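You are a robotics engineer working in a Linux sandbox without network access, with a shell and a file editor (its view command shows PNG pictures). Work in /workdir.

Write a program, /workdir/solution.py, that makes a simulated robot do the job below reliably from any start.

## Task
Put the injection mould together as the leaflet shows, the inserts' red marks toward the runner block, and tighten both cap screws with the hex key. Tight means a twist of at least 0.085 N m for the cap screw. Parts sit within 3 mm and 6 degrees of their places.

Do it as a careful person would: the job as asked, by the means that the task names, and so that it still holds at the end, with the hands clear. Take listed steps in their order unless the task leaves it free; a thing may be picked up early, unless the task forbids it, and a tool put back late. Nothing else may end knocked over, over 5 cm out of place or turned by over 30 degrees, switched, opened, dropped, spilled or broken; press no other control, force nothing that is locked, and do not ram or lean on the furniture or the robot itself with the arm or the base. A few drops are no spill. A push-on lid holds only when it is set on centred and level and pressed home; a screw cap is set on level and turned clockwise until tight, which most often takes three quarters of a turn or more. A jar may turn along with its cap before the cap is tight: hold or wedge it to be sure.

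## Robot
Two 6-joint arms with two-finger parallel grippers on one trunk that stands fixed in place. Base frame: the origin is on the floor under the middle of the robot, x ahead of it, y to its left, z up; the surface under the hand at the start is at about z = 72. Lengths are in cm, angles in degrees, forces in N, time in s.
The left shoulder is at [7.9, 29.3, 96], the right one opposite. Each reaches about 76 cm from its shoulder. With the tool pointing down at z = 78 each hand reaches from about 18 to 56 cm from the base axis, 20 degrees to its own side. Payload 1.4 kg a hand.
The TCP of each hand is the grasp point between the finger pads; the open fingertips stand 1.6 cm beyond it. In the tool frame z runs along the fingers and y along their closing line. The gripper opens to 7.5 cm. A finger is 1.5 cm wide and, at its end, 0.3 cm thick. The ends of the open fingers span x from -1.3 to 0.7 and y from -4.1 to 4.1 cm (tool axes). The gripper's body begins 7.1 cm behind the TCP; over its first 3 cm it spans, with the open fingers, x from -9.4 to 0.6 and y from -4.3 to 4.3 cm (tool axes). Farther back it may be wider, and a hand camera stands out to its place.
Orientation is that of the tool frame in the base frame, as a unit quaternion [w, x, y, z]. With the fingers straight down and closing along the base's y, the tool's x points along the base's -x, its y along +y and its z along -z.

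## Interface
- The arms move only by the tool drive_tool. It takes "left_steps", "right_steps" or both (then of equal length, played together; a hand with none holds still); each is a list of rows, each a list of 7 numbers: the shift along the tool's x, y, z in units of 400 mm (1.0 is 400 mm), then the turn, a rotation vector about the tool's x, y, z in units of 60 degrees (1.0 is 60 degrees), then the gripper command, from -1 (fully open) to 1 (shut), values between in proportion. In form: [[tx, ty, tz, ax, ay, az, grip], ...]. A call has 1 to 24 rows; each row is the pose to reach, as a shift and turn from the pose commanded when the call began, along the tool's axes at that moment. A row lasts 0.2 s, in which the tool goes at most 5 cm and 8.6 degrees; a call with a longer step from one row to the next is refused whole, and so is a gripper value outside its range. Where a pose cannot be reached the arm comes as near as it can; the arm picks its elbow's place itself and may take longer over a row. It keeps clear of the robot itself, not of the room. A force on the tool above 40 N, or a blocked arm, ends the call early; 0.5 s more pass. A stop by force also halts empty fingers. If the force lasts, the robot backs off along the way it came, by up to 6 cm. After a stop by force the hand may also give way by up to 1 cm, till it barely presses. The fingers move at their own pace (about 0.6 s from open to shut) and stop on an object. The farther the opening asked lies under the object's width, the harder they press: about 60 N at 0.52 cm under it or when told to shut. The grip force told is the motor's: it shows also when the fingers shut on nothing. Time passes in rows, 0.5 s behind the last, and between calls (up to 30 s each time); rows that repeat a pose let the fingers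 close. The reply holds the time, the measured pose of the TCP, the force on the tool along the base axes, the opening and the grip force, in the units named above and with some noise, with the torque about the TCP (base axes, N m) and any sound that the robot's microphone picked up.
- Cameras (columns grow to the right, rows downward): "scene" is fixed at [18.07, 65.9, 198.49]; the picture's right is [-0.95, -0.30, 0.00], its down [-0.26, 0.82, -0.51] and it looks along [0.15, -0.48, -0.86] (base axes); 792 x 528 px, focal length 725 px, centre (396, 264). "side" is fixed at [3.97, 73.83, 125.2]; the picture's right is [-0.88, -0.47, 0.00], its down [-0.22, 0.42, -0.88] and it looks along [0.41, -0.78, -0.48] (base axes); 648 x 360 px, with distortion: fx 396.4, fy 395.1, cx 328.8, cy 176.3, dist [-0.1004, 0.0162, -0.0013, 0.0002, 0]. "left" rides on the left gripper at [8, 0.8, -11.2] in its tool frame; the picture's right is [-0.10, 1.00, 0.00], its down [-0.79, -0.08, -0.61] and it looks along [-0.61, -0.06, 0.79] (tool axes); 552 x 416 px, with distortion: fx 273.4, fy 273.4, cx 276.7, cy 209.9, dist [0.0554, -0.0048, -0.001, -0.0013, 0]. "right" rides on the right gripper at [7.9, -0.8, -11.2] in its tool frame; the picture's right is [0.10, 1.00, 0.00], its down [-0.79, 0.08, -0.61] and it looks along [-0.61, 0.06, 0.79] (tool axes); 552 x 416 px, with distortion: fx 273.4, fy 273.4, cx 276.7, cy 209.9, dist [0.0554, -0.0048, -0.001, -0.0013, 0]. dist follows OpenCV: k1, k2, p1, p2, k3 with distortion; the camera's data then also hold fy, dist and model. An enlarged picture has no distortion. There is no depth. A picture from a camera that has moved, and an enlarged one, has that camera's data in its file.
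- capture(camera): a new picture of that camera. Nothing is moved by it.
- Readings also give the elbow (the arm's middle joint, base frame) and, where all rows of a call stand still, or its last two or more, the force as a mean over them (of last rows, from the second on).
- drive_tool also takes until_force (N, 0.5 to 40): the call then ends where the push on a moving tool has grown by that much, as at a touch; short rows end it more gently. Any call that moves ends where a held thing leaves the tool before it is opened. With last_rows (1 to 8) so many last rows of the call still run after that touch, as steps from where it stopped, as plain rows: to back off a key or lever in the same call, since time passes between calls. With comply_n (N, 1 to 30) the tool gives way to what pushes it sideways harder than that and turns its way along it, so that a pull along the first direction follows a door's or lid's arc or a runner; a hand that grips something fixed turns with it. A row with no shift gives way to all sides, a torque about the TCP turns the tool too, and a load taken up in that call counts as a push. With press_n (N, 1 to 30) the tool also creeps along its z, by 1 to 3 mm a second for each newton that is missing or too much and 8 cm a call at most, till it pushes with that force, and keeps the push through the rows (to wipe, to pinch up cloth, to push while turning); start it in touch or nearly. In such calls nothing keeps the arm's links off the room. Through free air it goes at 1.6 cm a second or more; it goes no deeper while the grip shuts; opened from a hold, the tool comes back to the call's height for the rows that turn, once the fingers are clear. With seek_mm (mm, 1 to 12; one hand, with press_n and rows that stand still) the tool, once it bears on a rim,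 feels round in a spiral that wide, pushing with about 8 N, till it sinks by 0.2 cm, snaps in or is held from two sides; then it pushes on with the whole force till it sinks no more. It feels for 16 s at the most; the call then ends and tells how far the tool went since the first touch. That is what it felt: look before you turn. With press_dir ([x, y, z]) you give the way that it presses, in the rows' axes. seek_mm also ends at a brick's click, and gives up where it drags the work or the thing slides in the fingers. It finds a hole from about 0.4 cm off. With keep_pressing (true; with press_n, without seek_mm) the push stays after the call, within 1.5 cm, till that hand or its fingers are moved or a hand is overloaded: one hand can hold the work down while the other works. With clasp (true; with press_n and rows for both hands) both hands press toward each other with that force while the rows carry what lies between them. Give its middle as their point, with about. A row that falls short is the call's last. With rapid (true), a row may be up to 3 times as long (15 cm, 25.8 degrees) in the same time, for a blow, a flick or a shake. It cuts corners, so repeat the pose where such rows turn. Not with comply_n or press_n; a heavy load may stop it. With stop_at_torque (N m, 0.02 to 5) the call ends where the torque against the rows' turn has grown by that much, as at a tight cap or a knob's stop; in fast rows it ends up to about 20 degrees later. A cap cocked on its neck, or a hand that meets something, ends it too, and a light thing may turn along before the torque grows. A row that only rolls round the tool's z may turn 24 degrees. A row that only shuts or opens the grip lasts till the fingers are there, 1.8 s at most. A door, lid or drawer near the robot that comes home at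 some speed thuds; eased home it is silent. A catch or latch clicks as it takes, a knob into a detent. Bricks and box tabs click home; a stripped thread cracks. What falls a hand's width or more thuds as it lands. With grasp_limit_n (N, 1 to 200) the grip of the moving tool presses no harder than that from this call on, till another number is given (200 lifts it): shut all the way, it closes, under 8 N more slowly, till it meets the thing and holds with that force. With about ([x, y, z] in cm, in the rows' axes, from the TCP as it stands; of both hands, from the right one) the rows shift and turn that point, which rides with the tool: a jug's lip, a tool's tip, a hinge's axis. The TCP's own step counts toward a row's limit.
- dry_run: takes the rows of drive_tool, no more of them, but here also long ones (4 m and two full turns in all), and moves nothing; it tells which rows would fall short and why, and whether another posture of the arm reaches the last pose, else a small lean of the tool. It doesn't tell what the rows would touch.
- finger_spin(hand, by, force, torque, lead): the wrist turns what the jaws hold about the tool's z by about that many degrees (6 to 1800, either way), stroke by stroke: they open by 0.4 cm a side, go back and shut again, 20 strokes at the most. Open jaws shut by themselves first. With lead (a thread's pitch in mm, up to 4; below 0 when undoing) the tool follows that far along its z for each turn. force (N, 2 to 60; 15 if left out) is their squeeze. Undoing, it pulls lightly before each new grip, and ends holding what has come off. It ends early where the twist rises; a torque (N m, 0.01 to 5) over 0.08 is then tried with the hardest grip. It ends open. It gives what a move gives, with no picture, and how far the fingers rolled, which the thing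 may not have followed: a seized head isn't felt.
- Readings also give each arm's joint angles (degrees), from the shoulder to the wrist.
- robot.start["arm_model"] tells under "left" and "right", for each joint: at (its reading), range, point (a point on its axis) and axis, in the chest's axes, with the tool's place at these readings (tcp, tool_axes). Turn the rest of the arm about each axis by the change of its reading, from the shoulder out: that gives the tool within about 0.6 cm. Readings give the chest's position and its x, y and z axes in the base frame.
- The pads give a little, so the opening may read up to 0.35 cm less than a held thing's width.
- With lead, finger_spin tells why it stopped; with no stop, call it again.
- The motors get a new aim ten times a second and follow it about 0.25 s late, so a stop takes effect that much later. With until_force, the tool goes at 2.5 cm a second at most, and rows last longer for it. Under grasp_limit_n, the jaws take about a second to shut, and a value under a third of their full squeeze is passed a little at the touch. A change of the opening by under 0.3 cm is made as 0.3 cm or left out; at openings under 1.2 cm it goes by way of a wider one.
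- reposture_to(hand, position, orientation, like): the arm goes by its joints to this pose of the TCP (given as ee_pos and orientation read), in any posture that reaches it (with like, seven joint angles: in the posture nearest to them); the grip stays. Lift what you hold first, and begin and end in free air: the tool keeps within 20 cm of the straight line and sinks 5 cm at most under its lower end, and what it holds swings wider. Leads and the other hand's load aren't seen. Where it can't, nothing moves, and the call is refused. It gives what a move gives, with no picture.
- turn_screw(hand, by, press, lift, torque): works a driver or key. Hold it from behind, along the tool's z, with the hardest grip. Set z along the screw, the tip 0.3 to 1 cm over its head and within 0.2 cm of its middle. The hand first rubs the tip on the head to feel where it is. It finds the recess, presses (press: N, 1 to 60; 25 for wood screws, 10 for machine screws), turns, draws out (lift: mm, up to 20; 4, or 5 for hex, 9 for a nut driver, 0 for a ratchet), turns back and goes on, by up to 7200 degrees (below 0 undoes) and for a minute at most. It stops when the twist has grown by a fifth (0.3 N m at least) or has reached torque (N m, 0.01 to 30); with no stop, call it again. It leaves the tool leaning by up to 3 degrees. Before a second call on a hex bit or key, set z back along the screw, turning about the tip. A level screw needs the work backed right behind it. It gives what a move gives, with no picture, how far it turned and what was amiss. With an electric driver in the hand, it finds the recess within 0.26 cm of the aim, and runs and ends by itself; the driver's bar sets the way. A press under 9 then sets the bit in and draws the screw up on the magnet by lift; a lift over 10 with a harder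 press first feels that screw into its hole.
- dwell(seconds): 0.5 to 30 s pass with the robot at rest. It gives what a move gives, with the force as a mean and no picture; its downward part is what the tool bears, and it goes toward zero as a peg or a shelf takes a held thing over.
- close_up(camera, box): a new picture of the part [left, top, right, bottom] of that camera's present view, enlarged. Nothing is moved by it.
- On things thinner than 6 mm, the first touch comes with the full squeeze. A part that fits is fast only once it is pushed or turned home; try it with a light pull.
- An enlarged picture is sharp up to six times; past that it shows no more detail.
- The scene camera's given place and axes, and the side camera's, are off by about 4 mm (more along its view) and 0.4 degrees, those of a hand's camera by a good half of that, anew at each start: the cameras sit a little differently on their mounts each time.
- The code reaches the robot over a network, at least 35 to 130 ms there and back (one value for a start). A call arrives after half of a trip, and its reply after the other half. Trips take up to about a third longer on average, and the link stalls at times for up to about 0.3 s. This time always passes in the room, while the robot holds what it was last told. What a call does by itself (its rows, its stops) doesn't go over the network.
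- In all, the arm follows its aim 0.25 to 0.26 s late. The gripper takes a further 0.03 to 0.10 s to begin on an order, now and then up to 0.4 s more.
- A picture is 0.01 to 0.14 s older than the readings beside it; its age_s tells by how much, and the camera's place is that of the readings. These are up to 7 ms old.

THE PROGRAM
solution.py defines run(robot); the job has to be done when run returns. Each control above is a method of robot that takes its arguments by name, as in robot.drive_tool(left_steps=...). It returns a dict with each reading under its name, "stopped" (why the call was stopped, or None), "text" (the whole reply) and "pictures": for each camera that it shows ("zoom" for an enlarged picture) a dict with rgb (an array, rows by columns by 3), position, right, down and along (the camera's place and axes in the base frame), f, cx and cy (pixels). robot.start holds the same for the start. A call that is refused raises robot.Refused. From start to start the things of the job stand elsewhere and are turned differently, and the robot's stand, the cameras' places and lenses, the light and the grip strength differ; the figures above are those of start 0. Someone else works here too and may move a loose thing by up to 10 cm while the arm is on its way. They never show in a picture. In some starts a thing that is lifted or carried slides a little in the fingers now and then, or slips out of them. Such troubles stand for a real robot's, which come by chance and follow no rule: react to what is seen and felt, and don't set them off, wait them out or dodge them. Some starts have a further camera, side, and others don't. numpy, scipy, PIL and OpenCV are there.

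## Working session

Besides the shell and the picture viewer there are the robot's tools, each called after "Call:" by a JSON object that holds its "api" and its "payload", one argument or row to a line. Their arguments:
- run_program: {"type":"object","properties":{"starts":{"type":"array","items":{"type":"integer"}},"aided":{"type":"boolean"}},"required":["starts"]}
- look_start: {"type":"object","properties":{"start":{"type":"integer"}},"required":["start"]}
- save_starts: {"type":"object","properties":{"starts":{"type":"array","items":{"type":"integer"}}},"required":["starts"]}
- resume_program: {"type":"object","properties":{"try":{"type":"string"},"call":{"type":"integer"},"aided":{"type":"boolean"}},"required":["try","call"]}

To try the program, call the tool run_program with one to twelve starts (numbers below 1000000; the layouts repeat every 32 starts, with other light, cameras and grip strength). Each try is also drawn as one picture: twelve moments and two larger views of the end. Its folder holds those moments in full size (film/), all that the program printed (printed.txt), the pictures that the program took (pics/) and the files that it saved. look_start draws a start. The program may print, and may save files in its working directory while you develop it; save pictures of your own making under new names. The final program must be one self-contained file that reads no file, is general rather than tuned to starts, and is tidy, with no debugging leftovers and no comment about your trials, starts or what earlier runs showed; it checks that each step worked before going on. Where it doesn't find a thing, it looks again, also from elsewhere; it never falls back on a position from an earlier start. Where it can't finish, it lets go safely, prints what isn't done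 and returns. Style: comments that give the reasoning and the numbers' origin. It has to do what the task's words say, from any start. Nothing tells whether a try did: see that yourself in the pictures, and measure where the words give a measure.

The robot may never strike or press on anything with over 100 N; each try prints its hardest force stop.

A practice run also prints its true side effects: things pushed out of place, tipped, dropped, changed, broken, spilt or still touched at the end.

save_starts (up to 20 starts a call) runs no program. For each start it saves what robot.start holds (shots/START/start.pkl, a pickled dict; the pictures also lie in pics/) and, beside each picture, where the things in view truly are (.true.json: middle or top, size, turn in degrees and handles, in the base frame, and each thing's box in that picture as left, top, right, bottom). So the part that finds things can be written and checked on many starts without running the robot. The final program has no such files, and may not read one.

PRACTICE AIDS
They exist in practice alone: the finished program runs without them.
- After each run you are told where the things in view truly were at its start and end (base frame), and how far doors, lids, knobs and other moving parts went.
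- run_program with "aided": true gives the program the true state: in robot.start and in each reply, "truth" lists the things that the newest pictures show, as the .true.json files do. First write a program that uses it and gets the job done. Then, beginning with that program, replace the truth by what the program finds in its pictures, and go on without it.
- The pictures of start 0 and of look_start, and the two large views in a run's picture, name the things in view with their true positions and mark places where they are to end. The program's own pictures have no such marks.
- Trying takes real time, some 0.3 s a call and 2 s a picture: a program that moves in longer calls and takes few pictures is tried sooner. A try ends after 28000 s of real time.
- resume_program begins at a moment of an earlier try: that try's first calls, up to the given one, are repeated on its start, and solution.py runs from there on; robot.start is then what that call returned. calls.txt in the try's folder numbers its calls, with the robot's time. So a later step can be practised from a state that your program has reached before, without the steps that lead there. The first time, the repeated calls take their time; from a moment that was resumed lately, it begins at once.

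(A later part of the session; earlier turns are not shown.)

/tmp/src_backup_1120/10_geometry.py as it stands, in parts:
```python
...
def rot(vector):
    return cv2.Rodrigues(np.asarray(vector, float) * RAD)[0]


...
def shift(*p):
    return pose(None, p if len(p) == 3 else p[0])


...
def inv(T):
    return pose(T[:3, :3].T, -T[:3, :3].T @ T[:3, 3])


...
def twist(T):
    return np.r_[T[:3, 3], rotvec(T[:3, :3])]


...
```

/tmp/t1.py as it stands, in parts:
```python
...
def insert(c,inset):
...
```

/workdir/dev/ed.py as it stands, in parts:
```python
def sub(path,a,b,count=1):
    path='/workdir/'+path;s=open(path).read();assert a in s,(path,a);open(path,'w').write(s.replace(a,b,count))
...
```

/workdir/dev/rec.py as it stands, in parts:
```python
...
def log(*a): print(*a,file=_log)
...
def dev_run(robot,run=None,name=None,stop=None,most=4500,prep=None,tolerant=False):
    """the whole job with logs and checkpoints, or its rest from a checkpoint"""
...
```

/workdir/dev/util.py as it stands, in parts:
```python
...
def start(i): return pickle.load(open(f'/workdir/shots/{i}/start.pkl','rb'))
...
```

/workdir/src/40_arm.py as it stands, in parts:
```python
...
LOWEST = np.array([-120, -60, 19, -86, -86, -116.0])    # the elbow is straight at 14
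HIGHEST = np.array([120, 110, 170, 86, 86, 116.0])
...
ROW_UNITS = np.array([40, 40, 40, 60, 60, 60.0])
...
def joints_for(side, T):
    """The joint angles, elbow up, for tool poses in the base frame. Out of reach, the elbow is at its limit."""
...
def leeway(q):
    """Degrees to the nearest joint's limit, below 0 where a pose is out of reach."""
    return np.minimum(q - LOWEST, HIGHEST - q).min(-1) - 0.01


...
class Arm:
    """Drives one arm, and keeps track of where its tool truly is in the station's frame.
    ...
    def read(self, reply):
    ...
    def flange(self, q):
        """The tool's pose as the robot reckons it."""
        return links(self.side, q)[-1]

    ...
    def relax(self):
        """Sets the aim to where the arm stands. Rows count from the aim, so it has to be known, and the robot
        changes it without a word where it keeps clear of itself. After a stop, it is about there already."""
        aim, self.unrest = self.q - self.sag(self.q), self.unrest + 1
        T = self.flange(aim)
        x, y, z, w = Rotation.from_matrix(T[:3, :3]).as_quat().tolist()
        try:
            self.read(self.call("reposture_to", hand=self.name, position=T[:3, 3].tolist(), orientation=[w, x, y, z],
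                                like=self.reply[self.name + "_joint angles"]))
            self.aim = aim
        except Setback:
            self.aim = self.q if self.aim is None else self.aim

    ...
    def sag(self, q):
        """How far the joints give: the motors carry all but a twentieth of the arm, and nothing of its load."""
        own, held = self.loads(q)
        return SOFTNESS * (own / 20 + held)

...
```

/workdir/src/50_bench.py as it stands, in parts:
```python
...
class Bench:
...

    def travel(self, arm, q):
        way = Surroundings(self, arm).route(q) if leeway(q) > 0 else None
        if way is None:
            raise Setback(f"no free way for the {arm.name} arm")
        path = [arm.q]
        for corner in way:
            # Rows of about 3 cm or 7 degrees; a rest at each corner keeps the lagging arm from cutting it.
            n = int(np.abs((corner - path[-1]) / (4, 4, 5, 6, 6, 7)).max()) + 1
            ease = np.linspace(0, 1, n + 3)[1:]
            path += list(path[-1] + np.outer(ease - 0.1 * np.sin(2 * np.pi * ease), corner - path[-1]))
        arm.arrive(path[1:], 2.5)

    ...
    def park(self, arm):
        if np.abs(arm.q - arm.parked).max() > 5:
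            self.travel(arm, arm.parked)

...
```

```bash
cd /workdir && ls runs/052_start128 runs/052_start128/pics && cat runs/052_start128/calls.txt | head -40
```

```text
runs/052_start128:
calls.txt
film
film.png
pics
printed.txt
solution.py

runs/052_start128/pics:
000_left.json
000_left.png
000_right.json
000_right.png
000_scene.json
000_scene.png
000_side.json
000_side.png
003_right.json
003_right.png
1 0.8 s reposture_to
2 3.0 s drive_tool
3 3.1 s capture
4 4.4 s drive_tool
5 5.5 s drive_tool
6 6.5 s drive_tool
7 7.6 s drive_tool
8 8.7 s drive_tool
9 9.7 s drive_tool
10 10.8 s drive_tool
11 11.8 s drive_tool
12 12.9 s drive_tool
13 14.0 s drive_tool
14 15.0 s drive_tool
15 16.1 s drive_tool
16 17.1 s drive_tool
17 18.2 s drive_tool
18 19.2 s drive_tool
19 20.3 s drive_tool
20 21.3 s drive_tool
21 22.4 s drive_tool
22 26.7 s drive_tool
23 27.6 s drive_tool
24 28.5 s drive_tool
25 29.4 s drive_tool
26 30.4 s drive_tool
27 31.3 s drive_tool
28 32.3 s drive_tool
29 33.2 s drive_tool
30 34.2 s drive_tool
31 35.1 s drive_tool
32 36.1 s drive_tool
33 37.0 s drive_tool
34 37.9 s drive_tool
35 38.9 s drive_tool
36 39.8 s drive_tool
37 40.8 s drive_tool
38 41.7 s drive_tool
39 42.7 s drive_tool
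40 43.6 s drive_tool
```

View /workdir/runs/052_start128/film.png

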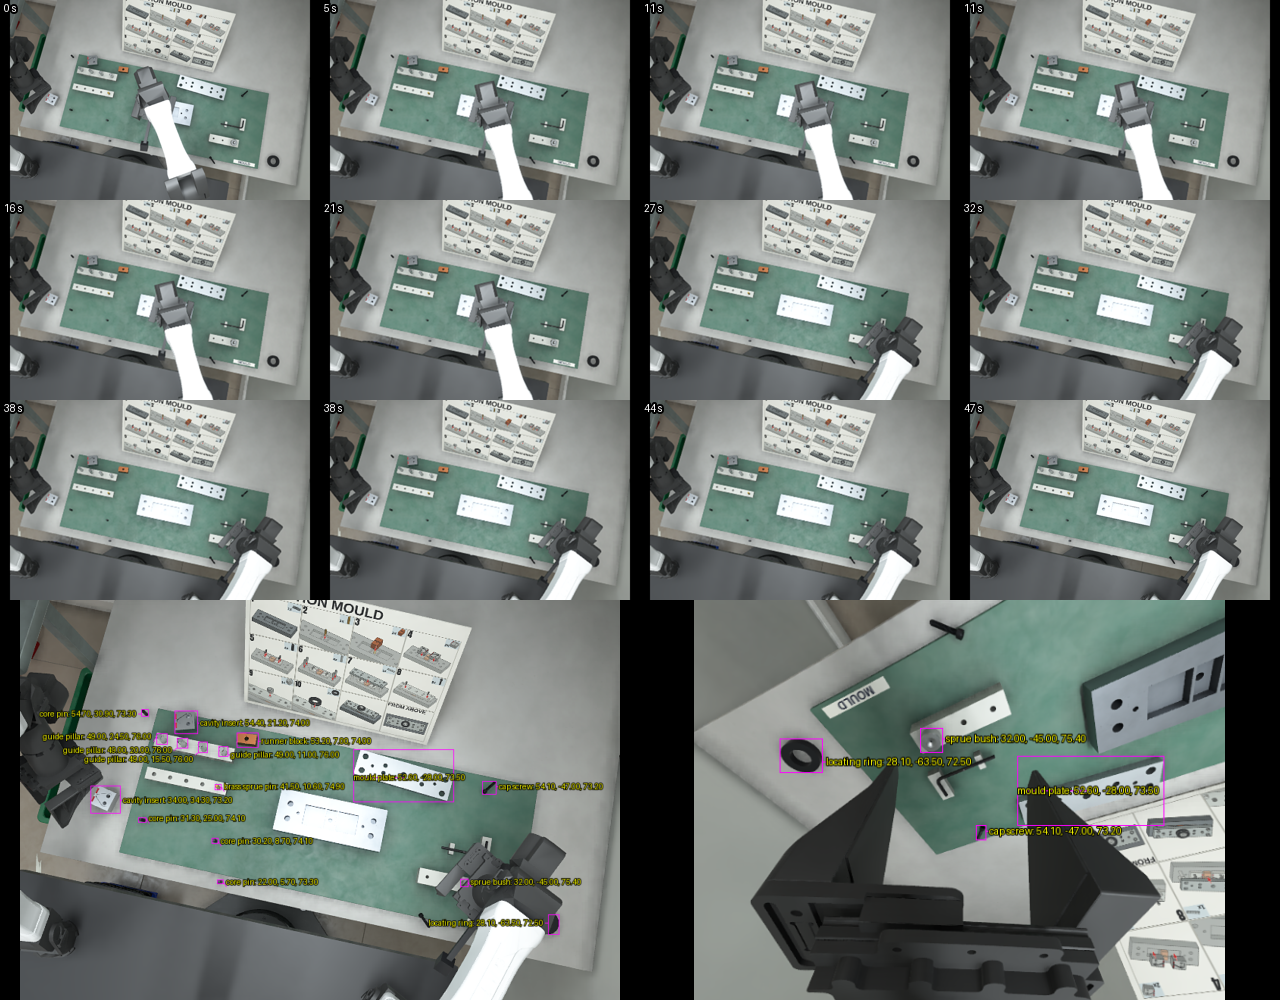

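Call:
{"api": "save_starts", "payload": {
  "starts": [128]
}}

```text
shots/128: start.pkl, pics/000_scene.true.json, pics/000_right.true.json, pics/000_left.true.json, pics/000_side.true.json
```

```bash
cd /workdir && ./p - <<'E'
import cv2,numpy as np
ims=[cv2.imread(f'runs/052_start128/pics/000_{n}.png') for n in ('scene','left','side')]
H=528
ims=[cv2.resize(i,(int(i.shape[1]*H/i.shape[0]),H)) for i in ims]
top=np.hstack(ims[:2]);bot=np.zeros_like(top);bot[:,:ims[2].shape[1]]=ims[2]
cv2.imwrite('/tmp/a.png',np.vstack([top,bot]))
E
sed -n 40,90p runs/052_start128/calls.txt | tr '\n' ';'
```

```text
40 43.6 s drive_tool;41 44.5 s drive_tool;42 45.4 s drive_tool;43 46.3 s drive_tool;44 47.3 s drive_tool;
```

View /tmp/a.png

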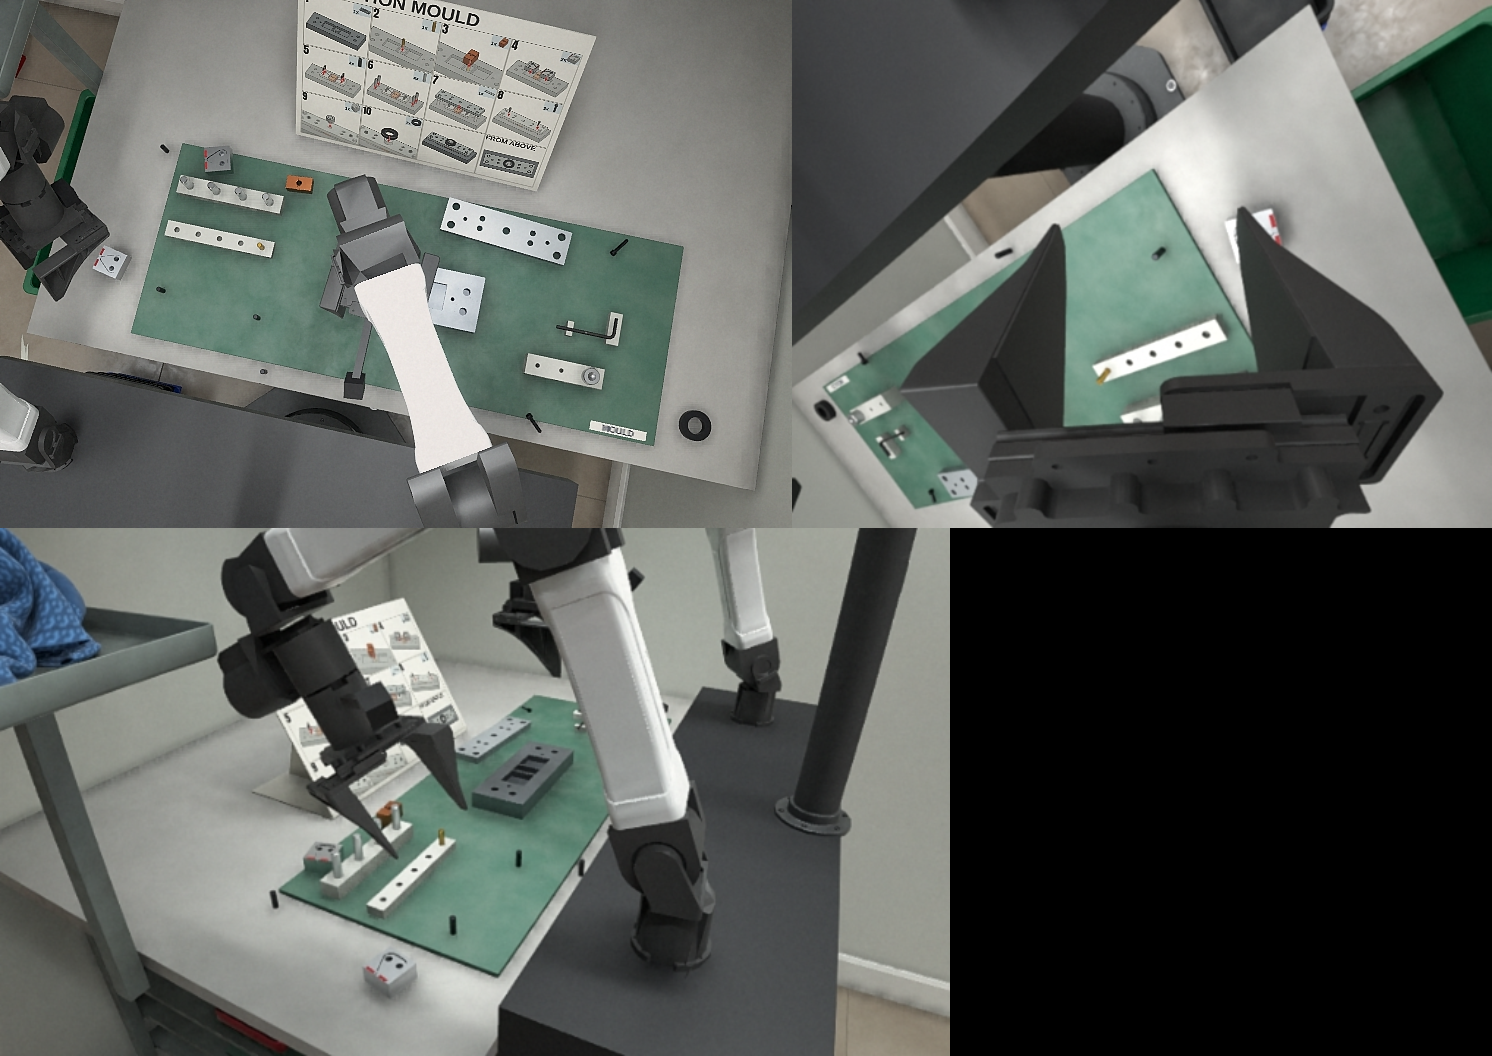

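```bash
cd /workdir && ./p - <<'E'
import pickle,glob,numpy as np
s=pickle.load(open('shots/128/start.pkl','rb'))
print(s['text'][:1500])
for f in sorted(glob.glob('shots/*/start.pkl'),key=lambda f:int(f.split('/')[1])):
    s=pickle.load(open(f,'rb'));print(f.split('/')[1],s['left_ee_pos'],s['left_joint angles'],'|',s['right_ee_pos'],s['right_joint angles'])
E
```

```text
time: 0.0
left_ee_pos: [28.35, 34.59, 95.12]
left_orientation: [-0.218, 0.252, 0.937, -0.102]
left_force: [1.9, -4.4, 0.4]
left_ft_torque: [-0.07, 0.07, 0.02]
left_opening: 7.51
left_grip_force: 0.1
left_joint angles: [-6.3, 23.4, 0.0, 93.0, 91.5, 88.3, -36.8]
left_elbow: [18.4, 31.4, 120.2]
right_ee_pos: [31.9, -10.31, 97.2]
right_orientation: [0.011, -0.01, 1.0, 0.001]
right_force: [0.7, 0.4, -0.2]
right_ft_torque: [0.02, 0.01, 0.01]
right_opening: 7.51
right_grip_force: 0.0
right_joint angles: [33.4, 18.8, 0.0, 84.2, 75.9, 90.6, 32.2]
right_elbow: [14.81, -24.2, 121.01]
chest position: [0.0, -0.02, 96.01]
chest axes: [[1.0, 0.0, 0.0], [0.0, 1.0, 0.0002], [0.0, -0.0002, 1.0]]
0 [35.93, 16.76, 95.05] [21.2, 20.7, 0.0, 86.6, 72.0, 90.1, 20.6] | [26.11, -6.97, 101.37] [42.8, 13.9, 0.0, 81.3, 83.8, 88.9, 41.6]
1 [36.98, 45.84, 95.22] [-24.0, 24.5, 0.0, 80.8, 73.2, 90.4, -23.1] | [32.19, -23.29, 101.96] [12.4, 8.9, 0.0, 85.8, 84.5, 89.9, 11.9]
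2 [25.99, 46.57, 100.17] [-33.9, 5.9, 0.0, 93.7, 81.3, 90.7, -33.1] | [30.92, -11.68, 98.52] [31.5, 15.9, 0.0, 85.3, 78.4, 88.7, 30.6]
3 [35.91, 17.4, 95.13] [20.7, 19.7, 0.0, 87.6, 71.5, 90.9, 20.0] | [35.16, -18.24, 95.11] [19.1, 17.6, 0.0, 90.7, 70.7, 89.5, 18.6]
4 [29.96, 39.68, 94.95] [-19.0, 7.6, 0.0, 103.6, 70.1, 89.9, -18.3] | [29.12, -26.6, 94.95] [6.7, 1.1, 0.0, 110.3, 68.0, 89.3, 6.1]
5 [29.28, 41.39, 97.42] [-22.0, 7.0, 0.0, 98.8, 75.4, 90.9, -21.3] | [28.75, -16.91, 100.61] [25.2, 5.8, 0.0, 92.6, 80.8, 88.9, 24.8]
6 [27.16, 44.33, 94.71] [-29.1, 6.8, 0.0, 105.3, 69.7, 90.5, -28.2] | [30.78, -12.34, 95.03] [30.8, 15.0, 0.0, 94.3, 70.2, 89.1, 29.9]
7 [36.11, 16.72, 95.06] [21.5, 20.8, 0.0, 86.3, 71.8, 90.9, 20.9] | [32.49, -7.95, 95.11] [35.9, 23.4, 0.0, 82.6, 73.3, 90.5, 34.7]
8 [27.87, 44.11, 94.96] [-28.2, 5.8, 0.0, 105.4, 68.4, 90.2, -27.6] | [32.66, -22.29, 94.99] [13.8, 10.3, 0.0, 100.1, 69.0, 89.5, 13.2]
9 [28.35, 42.64, 94.77] [-25.3, 7.6, 0.0, 104.2, 70.2, 90.2, -24.4] | [37.1, -19.84, 95.04] [15.5, 20.9, 0.0, 86.4, 71.9, 88.8, 14.9]
10 [26.15, 46.94, 99.78] [-34.4, 5.9, 0.0, 94.4, 79.7, 90.4, -33.8] | [30.05, -14.45, 101.53] [28.4, 11.4, 0.0, 84.0, 84.0, 89.2, 27.5]
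11 [36.9, 44.55, 95.25] [-22.8, 24.7, 0.0, 80.6, 74.7, 89.3, -22.0] | [35.34, -24.11, 98.91] [9.9, 15.0, 0.0, 85.4, 79.0, 89.8, 9.3]
12 [29.48, 40.15, 98.92] [-19.5, 7.3, 0.0, 95.2, 79.6, 91.2, -18.8] | [29.73, -26.15, 94.99] [7.6, 2.4, 0.0, 109.0, 67.9, 89.5, 7.3]
13 [28.21, 43.58, 100.59] [-27.0, 6.6, 0.0, 91.9, 82.1, 90.3, -26.1] | [28.24, -17.74, 99.61] [24.1, 4.1, 0.0, 96.7, 78.6, 88.8, 23.6]
14 [33.55, 21.68, 95.09] [15.2, 12.0, 0.0, 97.7, 69.2, 91.1, 14.8] | [30.64, -12.91, 97.73] [30.0, 13.8, 0.0, 89.7, 76.0, 88.9, 29.5]
15 [29.57, 40.15, 94.58] [-19.4, 7.8, 0.0, 104.4, 69.6, 91.1, -18.7] | [32.84, -22.0, 94.96] [14.2, 10.9, 0.0, 99.5, 69.1, 89.6, 13.8]
16 [27.47, 44.45, 101.13] [-28.7, 6.4, 0.0, 91.0, 83.5, 91.0, -28.0] | [30.74, -12.81, 97.14] [30.2, 14.0, 0.0, 90.7, 74.6, 89.1, 29.5]
17 [32.43, 52.64, 95.31] [-35.8, 23.4, 0.0, 82.3, 72.9, 91.3, -35.0] | [29.5, -15.7, 101.48] [26.7, 9.0, 0.0, 87.0, 83.5, 88.9, 26.2]
18 [29.19, 41.49, 94.84] [-22.0, 8.0, 0.0, 103.6, 70.2, 91.3, -21.2] | [31.4, -23.89, 95.04] [11.1, 6.7, 0.0, 104.2, 68.4, 88.9, 10.5]
19 [26.85, 45.17, 101.31] [-31.0, 6.0, 0.0, 90.9, 83.8, 90.1, -30.1] | [34.12, -20.29, 95.01] [16.6, 14.2, 0.0, 95.2, 69.7, 89.8, 16.1]
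20 [29.58, 55.74, 95.44] [-42.8, 22.8, 0.0, 82.8, 72.9, 89.9, -41.9] | [25.34, -9.33, 101.35] [40.5, 9.0, 0.0, 87.2, 82.9, 88.8, 39.6]
21 [26.86, 45.62, 97.12] [-31.9, 6.3, 0.0, 100.0, 74.5, 90.0, -31.0] | [30.94, -12.31, 95.12] [30.7, 15.0, 0.0, 94.1, 70.0, 89.0, 29.8]
22 [31.12, 38.2, 95.11] [-15.1, 6.9, 0.0, 103.8, 68.2, 91.1, -13.9] | [33.25, -27.58, 99.18] [3.9, 9.5, 0.0, 91.5, 78.6, 88.9, 3.4]
23 [25.36, 47.27, 99.17] [-36.2, 5.5, 0.0, 96.3, 79.0, 89.8, -35.5] | [31.5, -10.44, 95.12] [32.7, 18.3, 0.0, 89.8, 71.1, 88.9, 31.9]
24 [31.37, 11.64, 95.1] [31.8, 16.4, 0.0, 92.2, 70.4, 90.0, 30.7] | [30.51, -13.15, 99.83] [29.7, 13.6, 0.0, 85.2, 80.8, 88.9, 29.2]
25 [30.2, 40.88, 97.07] [-20.8, 7.1, 0.0, 99.1, 73.4, 90.4, -19.5] | [32.5, -22.72, 99.4] [13.5, 9.5, 0.0, 91.0, 79.0, 90.3, 13.1]
26 [33.0, 51.86, 95.03] [-34.9, 23.6, 0.0, 82.6, 72.5, 90.0, -33.9] | [35.02, -18.45, 95.03] [19.1, 17.4, 0.0, 91.1, 70.7, 89.8, 18.2]
27 [31.21, 38.72, 95.1] [-17.1, 6.6, 0.0, 103.9, 67.6, 88.9, -16.3] | [30.81, -24.99, 101.7] [9.7, 5.1, 0.0, 90.7, 83.5, 89.9, 9.4]
28 [32.78, 7.54, 95.19] [36.3, 24.2, 0.0, 81.3, 73.4, 91.0, 35.3] | [32.84, -22.28, 95.0] [13.9, 10.4, 0.0, 99.9, 68.9, 89.9, 13.3]
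29 [27.71, 43.86, 97.72] [-27.7, 6.1, 0.0, 99.1, 75.8, 90.7, -26.7] | [35.99, -16.08, 95.08] [21.7, 21.3, 0.0, 85.7, 72.2, 89.2, 20.8]
30 [33.8, 49.64, 94.2] [-31.0, 26.6, 0.0, 80.9, 75.5, 91.0, -30.2] | [29.68, -15.02, 99.44] [27.6, 9.9, 0.0, 90.6, 79.2, 88.9, 27.0]
31 [33.7, 51.14, 93.92] [-33.3, 26.1, 0.0, 81.7, 72.9, 90.3, -32.5] | [29.83, -14.85, 99.4] [27.7, 10.2, 0.0, 90.3, 79.0, 88.9, 27.2]
128 [28.35, 34.59, 95.12] [-6.3, 23.4, 0.0, 93.0, 91.5, 88.3, -36.8] | [31.9, -10.31, 97.2] [33.4, 18.8, 0.0, 84.2, 75.9, 90.6, 32.2]
```

```bash
cd /workdir && cp solution.py /tmp/solution_052.py && cat > solution.py <<'E'
import sys
sys.path.insert(0,'/workdir/dev')
import rec,lib,numpy as np
from lib import *
def run(robot):
    print([(j['range']) for j in robot.start['arm_model']['left']['joints']] if isinstance(robot.start['arm_model']['left'],dict) and 'joints' in robot.start['arm_model']['left'] else robot.start['arm_model']['left'])
    call=Arm.call
    def call2(arm,control,**k):
        try: r=call(arm,control,**k)
        except Setback as s:
            print('REFUSED',s);raise
        print(control,len(k.get('left_steps',[])),[l for l in r['text'].split('\n') if not l.startswith(('right_','chest','left_f','left_o','left_g','left_el'))]);return r
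    Arm.call=call2
    b=Bench(robot);a=b.arms[0]
    for x in b.arms: x.base=shift(-39.5,14.5,-72.8)
    print(a.q)
    try: b.park(a)
    except Setback as s: print(s)
    print(a.q)
E
```

```text
(no output)
```

Call:
{"api": "run_program", "payload": {
  "starts": [128],
  "aided": true
}}

```text
start 128: the program ran to its end; ended at 1 s after 3 calls; force stops 0; side effects: none; picture: runs/054_start128/film.png
truly, at the start (base frame, cm): guide pillar middle [49.0, 24.5, 76.0], turned -90.0 degrees; guide pillar middle [49.0, 20.0, 76.0], turned -90.0 degrees; guide pillar middle [49.0, 15.5, 76.0], turned -90.0 degrees; guide pillar middle [49.0, 11.0, 76.0], turned -90.0 degrees; brass sprue pin middle [41.5, 10.6, 74.9], turned -90.0 degrees; runner block middle [53.2, 7.0, 74.0], turned -175.0 degrees; cavity insert middle [34.0, 34.3, 73.2], turned -102.0 degrees; cavity insert middle [54.4, 21.2, 74.0], turned -73.0 degrees; core pin middle [30.2, 8.7, 74.1], turned 115.0 degrees; core pin middle [54.7, 30.9, 73.3], turned -41.0 degrees; core pin middle [31.3, 25.0, 74.1], turned -170.0 degrees; core pin middle [22.0, 5.7, 73.3], turned 125.0 degrees; mould plate middle [52.6, -28.0, 73.5], turned 85.0 degrees; sprue bush middle [32.0, -45.0, 75.4], turned -90.0 degrees; locating ring middle [28.1, -63.5, 72.5], turned 159.0 degrees; cap screw middle [54.1, -47.0, 73.2], turned 37.0 degrees
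truly, at the end (base frame, cm): guide pillar middle [49.0, 24.5, 76.0], turned -90.0 degrees; guide pillar middle [49.0, 20.0, 76.0], turned -90.0 degrees; guide pillar middle [49.0, 15.5, 76.0], turned -90.0 degrees; guide pillar middle [49.0, 11.0, 76.0], turned -90.0 degrees; brass sprue pin middle [41.5, 10.6, 74.9], turned -90.0 degrees; runner block middle [53.2, 7.0, 74.0], turned -175.0 degrees; cavity insert middle [34.0, 34.3, 73.2], turned -102.0 degrees; cavity insert middle [54.4, 21.2, 74.0], turned -73.0 degrees; core pin middle [30.2, 8.7, 74.1], turned 115.0 degrees; core pin middle [54.7, 30.9, 73.3], turned -41.0 degrees; core pin middle [31.3, 25.0, 74.1], turned -170.0 degrees; core pin middle [22.0, 5.7, 73.3], turned 125.0 degrees; mould plate middle [52.6, -28.0, 73.5], turned 85.0 degrees; sprue bush middle [32.0, -45.0, 75.4], turned -90.0 degrees; locating ring middle [28.1, -63.5, 72.5], turned 159.0 degrees; cap screw middle [54.1, -47.0, 73.2], turned 37.0 degrees
```

```bash
cd /workdir && ls runs | tail -4; cat runs/054_start128/printed.txt runs/054_start128/log.txt | cut -c1-1500
```

```text
052_start137
052_start138
052_start139
054_start128
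PRINT {'at': [-6.27, 23.38, 0.0, 92.95, 91.53, 88.31, -36.77], 'range': [[-148.0, 173.0], [-88.0, 118.0], [0.0, 0.0], [2.0, 175.0], [-88.0, 88.0], [2.0, 178.0], [-118.0, 118.0]], 'point': [[6.0, 30.02, -4.1], [7.99, 30.24, -0.01], [7.99, 30.24, -0.01], [18.4, 31.39, 24.23], [42.88, 34.07, 18.74], [42.91, 34.08, 10.35], [37.81, 33.41, 9.07]], 'axis': [[0.0, -0.0002, -1.0], [-0.1091, 0.994, -0.0002], [0.0, 0.0, 0.0], [-0.1091, 0.994, -0.0002], [-0.1091, 0.994, -0.0002], [0.8788, 0.0964, -0.4673], [0.4611, 0.0804, 0.8837]], 'slides': [False, False, False, False, False, False, False], 'tcp': [28.35, 34.63, -0.92], 'tool_axes': [[-0.7774, 0.5167, 0.3586], [0.4278, 0.8524, -0.3008], [-0.4611, -0.0804, -0.8837]]}
PRINT [  6.27  23.34  92.96  91.53  -1.72 -36.79]
PRINT REFUSED the robot refused reposture_to: it found no way there; nothing moved
PRINT drive_tool 24 ['time: 1.1', 'left_ee_pos: [28.35, 34.5, 95.1]', 'left_joint angles: [-6.0, 23.4, 0.0, 92.9, 91.6, 88.2, -36.8]', 'left hand out of reach, approached as far as the arm can: row 1 (row 1: joint 4 at its end (1 is at the shoulder); short by 1.3 cm and 6.0 degrees)', "left joints allow a turn about the tool's z of: [0.0, 0.0]"]
    follow 22 [ 18.73 -28.34  22.04 -26.53   1.72  36.79] err [-18.97  28.4  -22.09  26.61  -1.78 -36.8 ] tip [ 1.98 -5.01 -0.14]
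PRINT REFUSED the robot refused reposture_to: it found no way there; nothing moved
PRINT the left arm is caught on something
PRINT [  6.03  23.4   92.91  91.61  -1.78 -36.8 ]
```

```bash
cd /workdir && cat > solution.py <<'E'
import sys
sys.path.insert(0,'/workdir/dev')
import rec,lib,numpy as np
from lib import *
def run(robot):
    def show(tag,r): print(tag,[l for l in r['text'].split('\n') if not l.startswith(('right_','chest','left_f','left_o','left_g','left_el'))])
    b=Bench(robot);a=b.arms[0]
    def rows(dq,**k):
        back=inv(a.flange(a.q));r=robot.drive_tool(left_steps=[[*(twist(back@a.flange(a.q+np.array(d)))/ROW_UNITS).tolist(),-1.0] for d in dq],**k);a.read(r);return r
    show('still',rows([[0]*6]))
    show('8deg',rows([[0,0,0,-8,0,0]]*2))
    show('8deg',rows([[0,0,0,-8,0,0]]*2))
    if a.q[3]>87:
        show('rapid',rows([[0,0,0,-20,0,0]]*2,rapid=True))
    if a.q[3]>87:
        T=a.flange(a.q+np.array([0,0,0,-15,0,0]));x,y,z,w=Rotation.from_matrix(T[:3,:3]).as_quat().tolist()
        try: show('repost',robot.reposture_to(hand='left',position=T[:3,3].tolist(),orientation=[w,x,y,z]))
        except robot.Refused as e: print(e)
E
```

```text
(no output)
```

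Call:
{"api": "run_program", "payload": {
  "starts": [128],
  "aided": true
}}

```text
start 128: the program ran to its end; ended at 4 s after 5 calls; force stops 0; side effects: none; picture: runs/055_start128/film.png
truly, at the start (base frame, cm): guide pillar middle [49.0, 24.5, 76.0], turned -90.0 degrees; guide pillar middle [49.0, 20.0, 76.0], turned -90.0 degrees; guide pillar middle [49.0, 15.5, 76.0], turned -90.0 degrees; guide pillar middle [49.0, 11.0, 76.0], turned -90.0 degrees; brass sprue pin middle [41.5, 10.6, 74.9], turned -90.0 degrees; runner block middle [53.2, 7.0, 74.0], turned -175.0 degrees; cavity insert middle [34.0, 34.3, 73.2], turned -102.0 degrees; cavity insert middle [54.4, 21.2, 74.0], turned -73.0 degrees; core pin middle [30.2, 8.7, 74.1], turned 115.0 degrees; core pin middle [54.7, 30.9, 73.3], turned -41.0 degrees; core pin middle [31.3, 25.0, 74.1], turned -170.0 degrees; core pin middle [22.0, 5.7, 73.3], turned 125.0 degrees; mould plate middle [52.6, -28.0, 73.5], turned 85.0 degrees; sprue bush middle [32.0, -45.0, 75.4], turned -90.0 degrees; locating ring middle [28.1, -63.5, 72.5], turned 159.0 degrees; cap screw middle [54.1, -47.0, 73.2], turned 37.0 degrees
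truly, at the end (base frame, cm): guide pillar middle [49.0, 24.5, 76.0], turned -90.0 degrees; guide pillar middle [49.0, 20.0, 76.0], turned -90.0 degrees; guide pillar middle [49.0, 15.5, 76.0], turned -90.0 degrees; guide pillar middle [49.0, 11.0, 76.0], turned -90.0 degrees; brass sprue pin middle [41.5, 10.6, 74.9], turned -90.0 degrees; runner block middle [53.2, 7.0, 74.0], turned -175.0 degrees; cavity insert middle [34.0, 34.3, 73.2], turned -102.0 degrees; cavity insert middle [54.4, 21.2, 74.0], turned -73.0 degrees; core pin middle [30.2, 8.7, 74.1], turned 115.0 degrees; core pin middle [54.7, 30.9, 73.3], turned -41.0 degrees; core pin middle [31.3, 25.0, 74.1], turned -170.0 degrees; core pin middle [22.0, 5.7, 73.3], turned 125.0 degrees; mould plate middle [52.6, -28.0, 73.5], turned 85.0 degrees; sprue bush middle [32.0, -45.0, 75.4], turned -90.0 degrees; locating ring middle [28.1, -63.5, 72.5], turned 159.0 degrees; cap screw middle [54.1, -47.0, 73.2], turned 37.0 degrees
```

```bash
cd /workdir && d=$(ls -d runs/*_start128 | tail -1); echo $d; cat $d/log.txt | cut -c1-700
```

```text
runs/055_start128
PRINT still ['time: 0.8', 'left_ee_pos: [28.35, 34.5, 95.1]', 'left_mean force: [-0.04, -0.35, -0.03]', 'left_joint angles: [-6.0, 23.4, 0.0, 92.9, 91.6, 88.2, -36.8]', "left joints allow a turn about the tool's z of: [0.0, 0.0]", 'the left forearm leant on something, up to 6 N']
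PRINT 8deg ['time: 1.6', 'left_ee_pos: [28.35, 34.5, 95.1]', 'left_joint angles: [-6.0, 23.4, 0.0, 92.9, 91.6, 88.2, -36.8]', 'left hand out of reach, approached as far as the arm can: row 1 (row 1: joint 4 at its end (1 is at the shoulder); short by 3.4 cm and 8.0 degrees)', "left joints allow a turn about the tool's z of: [0.0, 0.0]"]
PRINT 8deg ['time: 2.4', 'left_ee_pos: [28.35, 34.5, 95.1]', 'left_joint angles: [-6.0, 23.4, 0.0, 92.9, 91.6, 88.2, -36.8]', 'left hand out of reach, approached as far as the arm can: row 1 (row 1: joint 4 at its end (1 is at the shoulder); short by 3.4 cm and 8.0 degrees)', "left joints allow a turn about the tool's z of: [0.0, 0.0]"]
PRINT rapid ['time: 3.2', 'left_ee_pos: [28.35, 34.5, 95.1]', 'left_joint angles: [-6.0, 23.4, 0.0, 92.9, 91.6, 88.2, -36.8]', 'left hand out of reach, approached as far as the arm can: row 1 (row 1: joint 4 at its end (1 is at the shoulder); short by 8.3 cm and 20.0 degrees)', "left joints allow a turn about the tool's z of: [0.0, 0.0]"]
PRINT repost ['time: 4.1', 'left_ee_pos: [31.97, 34.6, 92.83]', 'left_joint angles: [-5.4, 23.4, 0.0, 93.1, 81.5, 88.4, -36.8]', 'the left forearm leant on something, up to 16 N']
```

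```bash
cd /workdir && ./p - <<'E'
import sys;sys.path.insert(0,'dev')
from ed import sub
sub('src/40_arm.py','''        aim, self.unrest = self.q - self.sag(self.q), self.unrest + 1
        T = self.flange(aim)
''','''        aim, self.unrest = self.q - self.sag(self.q), self.unrest + 1
        if self.aim is None and leeway(self.q) < -2:
            # The wrist's joints end 2 degrees beyond the limits above, and rows don't move an arm that has
            # been pushed past that. Drawing the upper arm back frees it from what it is up against.
            aim = np.clip(aim - (0, 12, 0, 0, 0, 0), LOWEST + 6, HIGHEST - 6)
        T = self.flange(aim)
''')
sub('src/50_bench.py','''    def travel(self, arm, q):
        way =''','''    def travel(self, arm, q):
        if arm.aim is None:
            arm.relax()
        way =''')
E
cat > solution.py <<'E'
import sys
sys.path.insert(0,'/workdir/dev')
import rec
rec.SEEN=type('S',(),{'__contains__':lambda s,x:not x.startswith('the '),'add':lambda s,x:None})()
def run(robot):
    rec.log('START',robot.start['left_joint angles'],robot.start['right_joint angles'])
    rec.dev_run(robot,most=400,stop=1)
E
```

```text
(no output)
```

Call:
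{"api": "run_program", "payload": {
  "starts": [128],
  "aided": true
}}

```text
start 128: the program ran to its end; ended at 222 s after 163 calls; force stops 0; side effects: none; picture: runs/056_start128/film.png
truly, at the start (base frame, cm): guide pillar middle [49.0, 24.5, 76.0], turned -90.0 degrees; guide pillar middle [49.0, 20.0, 76.0], turned -90.0 degrees; guide pillar middle [49.0, 15.5, 76.0], turned -90.0 degrees; guide pillar middle [49.0, 11.0, 76.0], turned -90.0 degrees; brass sprue pin middle [41.5, 10.6, 74.9], turned -90.0 degrees; runner block middle [53.2, 7.0, 74.0], turned -175.0 degrees; cavity insert middle [34.0, 34.3, 73.2], turned -102.0 degrees; cavity insert middle [54.4, 21.2, 74.0], turned -73.0 degrees; core pin middle [30.2, 8.7, 74.1], turned 115.0 degrees; core pin middle [54.7, 30.9, 73.3], turned -41.0 degrees; core pin middle [31.3, 25.0, 74.1], turned -170.0 degrees; core pin middle [22.0, 5.7, 73.3], turned 125.0 degrees; mould plate middle [52.6, -28.0, 73.5], turned 85.0 degrees; sprue bush middle [32.0, -45.0, 75.4], turned -90.0 degrees; locating ring middle [28.1, -63.5, 72.5], turned 159.0 degrees; cap screw middle [54.1, -47.0, 73.2], turned 37.0 degrees
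truly, at the end (base frame, cm): guide pillar middle [49.0, 24.5, 76.0], turned -90.0 degrees; guide pillar middle [49.0, 20.0, 76.0], turned -90.0 degrees; guide pillar middle [49.0, 15.5, 76.0], turned -90.0 degrees; guide pillar middle [49.0, 11.0, 76.0], turned -90.0 degrees; brass sprue pin middle [41.5, 10.6, 74.9], turned -90.0 degrees; runner block middle [53.2, 7.0, 74.0], turned -175.0 degrees; cavity insert middle [34.0, 34.3, 73.2], turned -102.0 degrees; cavity insert middle [54.4, 21.2, 74.0], turned -73.0 degrees; core pin middle [30.2, 8.7, 74.1], turned 115.0 degrees; core pin middle [54.7, 30.9, 73.3], turned -41.0 degrees; core pin middle [31.3, 25.0, 74.1], turned -170.0 degrees; core pin middle [22.0, 5.7, 73.3], turned 125.0 degrees; mould plate middle [52.6, -28.0, 73.5], turned 85.0 degrees; sprue bush middle [32.0, -45.0, 75.4], turned -90.0 degrees; locating ring middle [28.1, -63.5, 72.5], turned 159.0 degrees; cap screw middle [54.1, -47.0, 73.2], turned 37.0 degrees
 ['the left arm is caught on something', 'The mould is together, and both cap screws are tight.'] 2 3
```

Call:
{"api": "save_starts", "payload": {
  "starts": [1024,1027,1032,1040,1036,1042,1046,1049,1052,1051,1056,1059,1064,1072,1068,1083,1088,1091,1096,1104]
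}}

```text
shots/1024: start.pkl, pics/000_scene.true.json, pics/000_right.true.json, pics/000_left.true.json, pics/000_side.true.json
shots/1027: start.pkl, pics/000_scene.true.json, pics/000_right.true.json, pics/000_left.true.json, pics/000_side.true.json
shots/1032: start.pkl, pics/000_scene.true.json, pics/000_right.true.json, pics/000_left.true.json, pics/000_side.true.json
shots/1040: start.pkl, pics/000_scene.true.json, pics/000_right.true.json, pics/000_left.true.json, pics/000_side.true.json
shots/1036: start.pkl, pics/000_scene.true.json, pics/000_right.true.json, pics/000_left.true.json, pics/000_side.true.json
shots/1042: start.pkl, pics/000_scene.true.json, pics/000_right.true.json, pics/000_left.true.json, pics/000_side.true.json
shots/1046: start.pkl, pics/000_scene.true.json, pics/000_right.true.json, pics/000_left.true.json, pics/000_side.true.json
shots/1049: start.pkl, pics/000_scene.true.json, pics/000_right.true.json, pics/000_left.true.json, pics/000_side.true.json
shots/1052: start.pkl, pics/000_scene.true.json, pics/000_right.true.json, pics/000_left.true.json, pics/000_side.true.json
shots/1051: start.pkl, pics/000_scene.true.json, pics/000_right.true.json, pics/000_left.true.json, pics/000_side.true.json
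shots/1056: start.pkl, pics/000_scene.true.json, pics/000_right.true.json, pics/000_left.true.json, pics/000_side.true.json
shots/1059: start.pkl, pics/000_scene.true.json, pics/000_right.true.json, pics/000_left.true.json, pics/000_side.true.json
shots/1064: start.pkl, pics/000_scene.true.json, pics/000_right.true.json, pics/000_left.true.json, pics/000_side.true.json
shots/1072: start.pkl, pics/000_scene.true.json, pics/000_right.true.json, pics/000_left.true.json, pics/000_side.true.json
shots/1068: start.pkl, pics/000_scene.true.json, pics/000_right.true.json, pics/000_left.true.json, pics/000_side.true.json
shots/1083: start.pkl, pics/000_scene.true.json, pics/000_right.true.json, pics/000_left.true.json, pics/000_side.true.json
shots/1088: start.pkl, pics/000_scene.true.json, pics/000_right.true.json, pics/000_left.true.json, pics/000_side.true.json
shots/1091: start.pkl, pics/000_scene.true.json, pics/000_right.true.json, pics/000_left.true.json, pics/000_side.true.json
shots/1096: start.pkl, pics/000_scene.true.json, pics/000_right.true.json, pics/000_left.true.json, pics/000_side.true.json
shots/1104: start.pkl, pics/000_scene.true.json, pics/000_right.true.json, pics/000_left.true.json, pics/000_side.true.json
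```

```bash
cd /workdir && d=$(ls -d runs/*_start128 | tail -1); echo $d; head -30 $d/log.txt | cut -c1-200; grep -E "TEXT|PRINT|STOP" $d/log.txt | cut -c1-200; ./p - <<'E'
import pickle,glob,numpy as np
for f in sorted(glob.glob('shots/1???/start.pkl'),key=lambda f:int(f.split('/')[1])):
    s=pickle.load(open(f,'rb'));n=int(f.split('/')[1]);print(n,n%32,s['left_ee_pos'],s['left_joint angles'],'|',s['right_ee_pos'],s['right_joint angles'])
E
```

```text
runs/056_start128
START [-6.3, 23.4, 0.0, 93.0, 91.5, 88.3, -36.8] [33.4, 18.8, 0.0, 84.2, 75.9, 90.6, 32.2]
=== STEP 0 looking the table over t 0 call 0 cpu 1
    TEXT 1 the left forearm leant on something, up to 6 N
    follow 6 [ -6.01 -15.65  18.59 -15.22  -6.24   5.55] err [-0.06  0.04 -0.18  0.14  0.15  0.15] tip [0.02 0.01 0.06]
    STOP reposture_to stopped (left hand): the arm was blocked; the commanded pose is now the measured one
    TEXT 4 the left forearm leant on something, up to 18 N
    follow 20 [ 19.3  -23.94  21.66 -23.09   1.71  36.9 ] err [-19.39  24.5  -21.18  23.11  -1.6  -36.8 ] tip [ 2.83 -5.08  0.3 ]
PRINT the left arm is caught on something
    follow 20 [ 19.43 -12.49  21.13 -16.99   1.52  36.8 ] err [-0.1   0.69 -0.31  0.5   0.    0.2 ] tip [-0.05 -0.08 -0.1 ]
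    follow 9 [-24.08  14.23   7.86 -10.47   4.74  28.5 ] err [-0.07  0.18  0.23 -0.14 -0.01 -0.11] tip [-0.11 -0.03 -0.17]
  look #1 right t=18.2 ok=True 570/601 [-0.35  0.36 -0.1   0.14 -0.17  0.02]
    follow 10 [-28.31 -22.58   4.32  14.8    2.    -1.9 ] err [ 0.   -0.1   0.31 -0.19 -0.1  -0.1 ] tip [-0.07  0.01 -0.1 ]
    follow 30 [-69.74  46.89 -41.88  -1.01   0.01  15.47] err [ 0.01 -0.39  0.06 -0.41 -0.12 -0.17] tip [ 0.13 -0.16  0.21]
  look #2 left t=31.5 ok=True 537/586 [ 1.23  0.28  0.46  1.66 -0.21 -0.29]
    follow 30 [ 69.79 -47.19  42.19   0.88   0.2  -15.5 ] err [ 0.08  0.71  0.23 -0.49  0.39 -0.1 ] tip [ 0.01  0.17 -0.37]
    follow 16 [ 52.85  38.86 -32.29  -3.16  -1.64  -7.43] err [ 0.08 -0.83  0.31 -0.65 -0.05  0.02] tip [0.18 0.13 0.34]
  look #3 right t=44.8 ok=True 553/662 [ 0.16  0.06  0.25  0.05  0.49 -0.14]
  track #4 brass sprue pin True 0.94/106 [ 0.    0.02  0.    0.34 -0.01 -0.  ]
  track #5 mould plate True 0.90/480 [-0.06  0.03 -0.06 -0.08 -0.28  0.09]
  track #6 mould plate True 0.90/480 [-0.03  0.02 -0.04 -0.18 -0.29  0.08]
    certainty mould plate 0.90 match 0.90 [ 13.07 -13.49   0.66]
  track #7 mould plate True 0.90/481 [-0.08  0.1   0.03 -0.41  3.67  0.09]
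  track #8 mould plate True 0.90/480 [-0.03  0.02 -0.04 -0.18 -0.3   0.09]
    certainty mould plate 0.90 match 0.90 [ 13.07 -13.49   0.66]
  track #9 core pin True 0.60/116 [ 0.01 -0.04 -0.   -3.63 -0.02 -0.  ]
  track #10 core pin True 0.59/116 [ 0.   -0.    0.   -0.   -0.02 -0.  ]
    certainty core pin 0.35 match 0.59 [-9.35 24.04  0.4 ]
  track #11 core pin True 0.93/80 [-0.05 -0.02 -0.03 -0.08  0.12 -0.  ]
  track #12 core pin True 0.94/80 [-0.   -0.   -0.   -0.06  0.14  0.  ]
    certainty core pin 0.70 match 0.94 [-9.31 23.23  1.2 ]
    TEXT 1 the left forearm leant on something, up to 6 N
    STOP reposture_to stopped (left hand): the arm was blocked; the commanded pose is now the measured one
    TEXT 4 the left forearm leant on something, up to 18 N
PRINT the left arm is caught on something
PRINT The mould is together, and both cap screws are tight.
1024 0 [25.76, 46.74, 100.55] [-34.7, 5.1, 0.0, 93.5, 81.5, 90.1, -33.9] | [31.44, -10.65, 95.17] [32.5, 17.6, 0.0, 90.6, 70.7, 88.9, 31.5]
1027 3 [26.89, 45.21, 94.62] [-31.0, 6.9, 0.0, 105.2, 69.3, 90.3, -30.0] | [29.82, -14.92, 101.49] [27.7, 10.1, 0.0, 85.6, 83.3, 89.0, 27.1]
1032 8 [27.9, 43.57, 94.38] [-28.0, 6.1, 0.0, 106.4, 67.9, 88.9, -27.6] | [37.71, -21.03, 95.03] [13.8, 21.7, 0.0, 85.2, 72.4, 89.5, 13.1]
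1036 12 [29.59, 40.25, 99.43] [-19.5, 7.5, 0.0, 93.8, 80.7, 91.2, -18.9] | [29.84, -26.06, 97.72] [7.7, 2.1, 0.0, 103.0, 74.2, 89.5, 7.4]
1040 16 [27.54, 44.66, 94.68] [-29.0, 7.3, 0.0, 104.7, 69.2, 90.9, -28.3] | [30.63, -12.8, 95.08] [30.3, 14.0, 0.0, 95.5, 69.8, 89.1, 29.4]
1042 18 [29.02, 41.28, 94.64] [-21.7, 7.5, 0.0, 104.6, 69.6, 91.3, -20.9] | [32.01, -23.09, 95.04] [12.3, 8.3, 0.0, 102.3, 68.6, 88.9, 11.7]
1046 22 [35.17, 30.87, 94.61] [0.4, 8.6, 0.0, 102.4, 63.2, 90.2, -13.4] | [33.87, -29.55, 95.02] [0.8, 11.0, 0.0, 99.2, 69.4, 89.9, 0.3]
1049 25 [29.96, 40.45, 94.89] [-20.7, 7.4, 0.0, 103.8, 69.1, 89.3, -19.8] | [32.52, -29.12, 95.01] [1.9, 7.9, 0.0, 102.9, 68.6, 90.4, 1.5]
1051 27 [31.06, 38.82, 94.99] [-17.2, 7.0, 0.0, 103.8, 68.0, 89.2, -16.3] | [28.75, -27.26, 94.92] [5.7, 0.0, 0.0, 111.5, 67.7, 89.9, 5.4]
1052 28 [30.35, 40.9, 94.58] [-20.5, 7.5, 0.0, 104.3, 67.4, 90.8, -19.4] | [30.71, -25.02, 99.27] [9.7, 4.5, 0.0, 96.9, 78.0, 89.9, 9.1]
1056 0 [32.13, 52.85, 95.03] [-37.4, 23.5, 0.0, 82.6, 72.8, 88.9, -36.6] | [36.11, -15.82, 95.17] [22.0, 21.5, 0.0, 85.2, 72.2, 88.9, 21.0]
1059 3 [26.71, 44.97, 100.38] [-30.6, 5.7, 0.0, 93.4, 82.1, 90.6, -29.7] | [31.15, -11.68, 95.12] [31.5, 15.9, 0.0, 92.9, 70.2, 89.1, 30.6]
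1064 8 [35.48, 35.38, 93.19] [-6.0, 10.7, 0.0, 103.3, 61.1, 90.8, -27.3] | [32.94, -21.79, 95.0] [14.5, 11.2, 0.0, 99.1, 69.2, 89.5, 13.8]
1068 12 [29.62, 40.26, 99.95] [-19.5, 7.5, 0.0, 92.5, 81.8, 91.2, -18.9] | [30.71, -25.04, 100.74] [9.4, 4.6, 0.0, 93.5, 81.1, 89.4, 9.1]
1072 16 [27.56, 44.52, 98.8] [-28.7, 6.0, 0.0, 96.6, 77.9, 91.1, -28.1] | [28.01, -18.18, 102.11] [23.7, 3.9, 0.0, 91.2, 84.4, 89.1, 23.1]
1083 27 [30.19, 39.02, 94.12] [-17.0, 7.4, 0.0, 105.7, 67.5, 91.1, -16.3] | [30.4, -25.47, 98.03] [8.9, 3.5, 0.0, 100.8, 75.0, 89.9, 8.6]
1088 0 [25.67, 46.89, 96.72] [-35.0, 5.7, 0.0, 101.6, 73.5, 90.4, -34.2] | [30.69, -12.75, 99.83] [30.3, 13.9, 0.0, 84.8, 80.4, 88.9, 29.2]
1091 3 [26.58, 45.11, 94.71] [-30.9, 6.7, 0.0, 105.3, 69.9, 90.7, -30.0] | [28.82, -16.77, 102.33] [25.5, 6.7, 0.0, 87.6, 84.9, 89.1, 24.9]
1096 8 [27.56, 43.8, 100.53] [-28.1, 6.1, 0.0, 92.6, 82.5, 90.0, -27.4] | [34.55, -19.14, 95.02] [18.0, 16.1, 0.0, 92.8, 70.4, 89.4, 17.3]
1104 16 [32.53, 8.76, 95.14] [34.7, 22.2, 0.0, 84.3, 72.7, 90.3, 34.3] | [35.61, -16.84, 95.1] [20.8, 20.0, 0.0, 87.5, 71.7, 89.1, 20.1]
```

```bash
cd /workdir && ./p - <<'E'
import sys;sys.path.insert(0,'dev')
from ed import sub
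sub('src/40_arm.py','''        if self.aim is None and leeway(self.q) < -2:
            # The wrist's joints end 2 degrees beyond the limits above, and rows don't move an arm that has
            # been pushed past that. Drawing the upper arm back frees it from what it is up against.
            aim = np.clip(aim - (0, 12, 0, 0, 0, 0), LOWEST + 6, HIGHEST - 6)
''','''        if self.aim is None and leeway(self.q) < -1.8:
            # The wrist's ranges end 2 degrees beyond the limits above, and rows don't move an arm that has been
            # pushed past that. It is freed from what it is up against by drawing the hand in, level.
            drawn_in = shift(rot(aim[0] * Z) @ (-7 * X)) @ self.flange(aim)
            aim = np.clip(joints_for(self.side, drawn_in), LOWEST + 2, HIGHEST - 2)
''')
sub('src/40_arm.py','''            self.aim = aim
        except Setback:''','''            self.aim = self.q if self.reply["stopped"] else aim
        except Setback:''')
E
cat > solution.py <<'E'
import sys
sys.path.insert(0,'/workdir/dev')
import rec,lib
rec.SEEN=type('S',(),{'__contains__':lambda s,x:not x.startswith('the '),'add':lambda s,x:None})()
lib.search=lambda *a,**k:None
rec.compare=lambda *a:[]
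def run(robot):
    rec.log('START',robot.start['left_joint angles'],robot.start['right_joint angles'])
    rec.dev_run(robot,most=400,stop=1)
E
```

```text
(no output)
```

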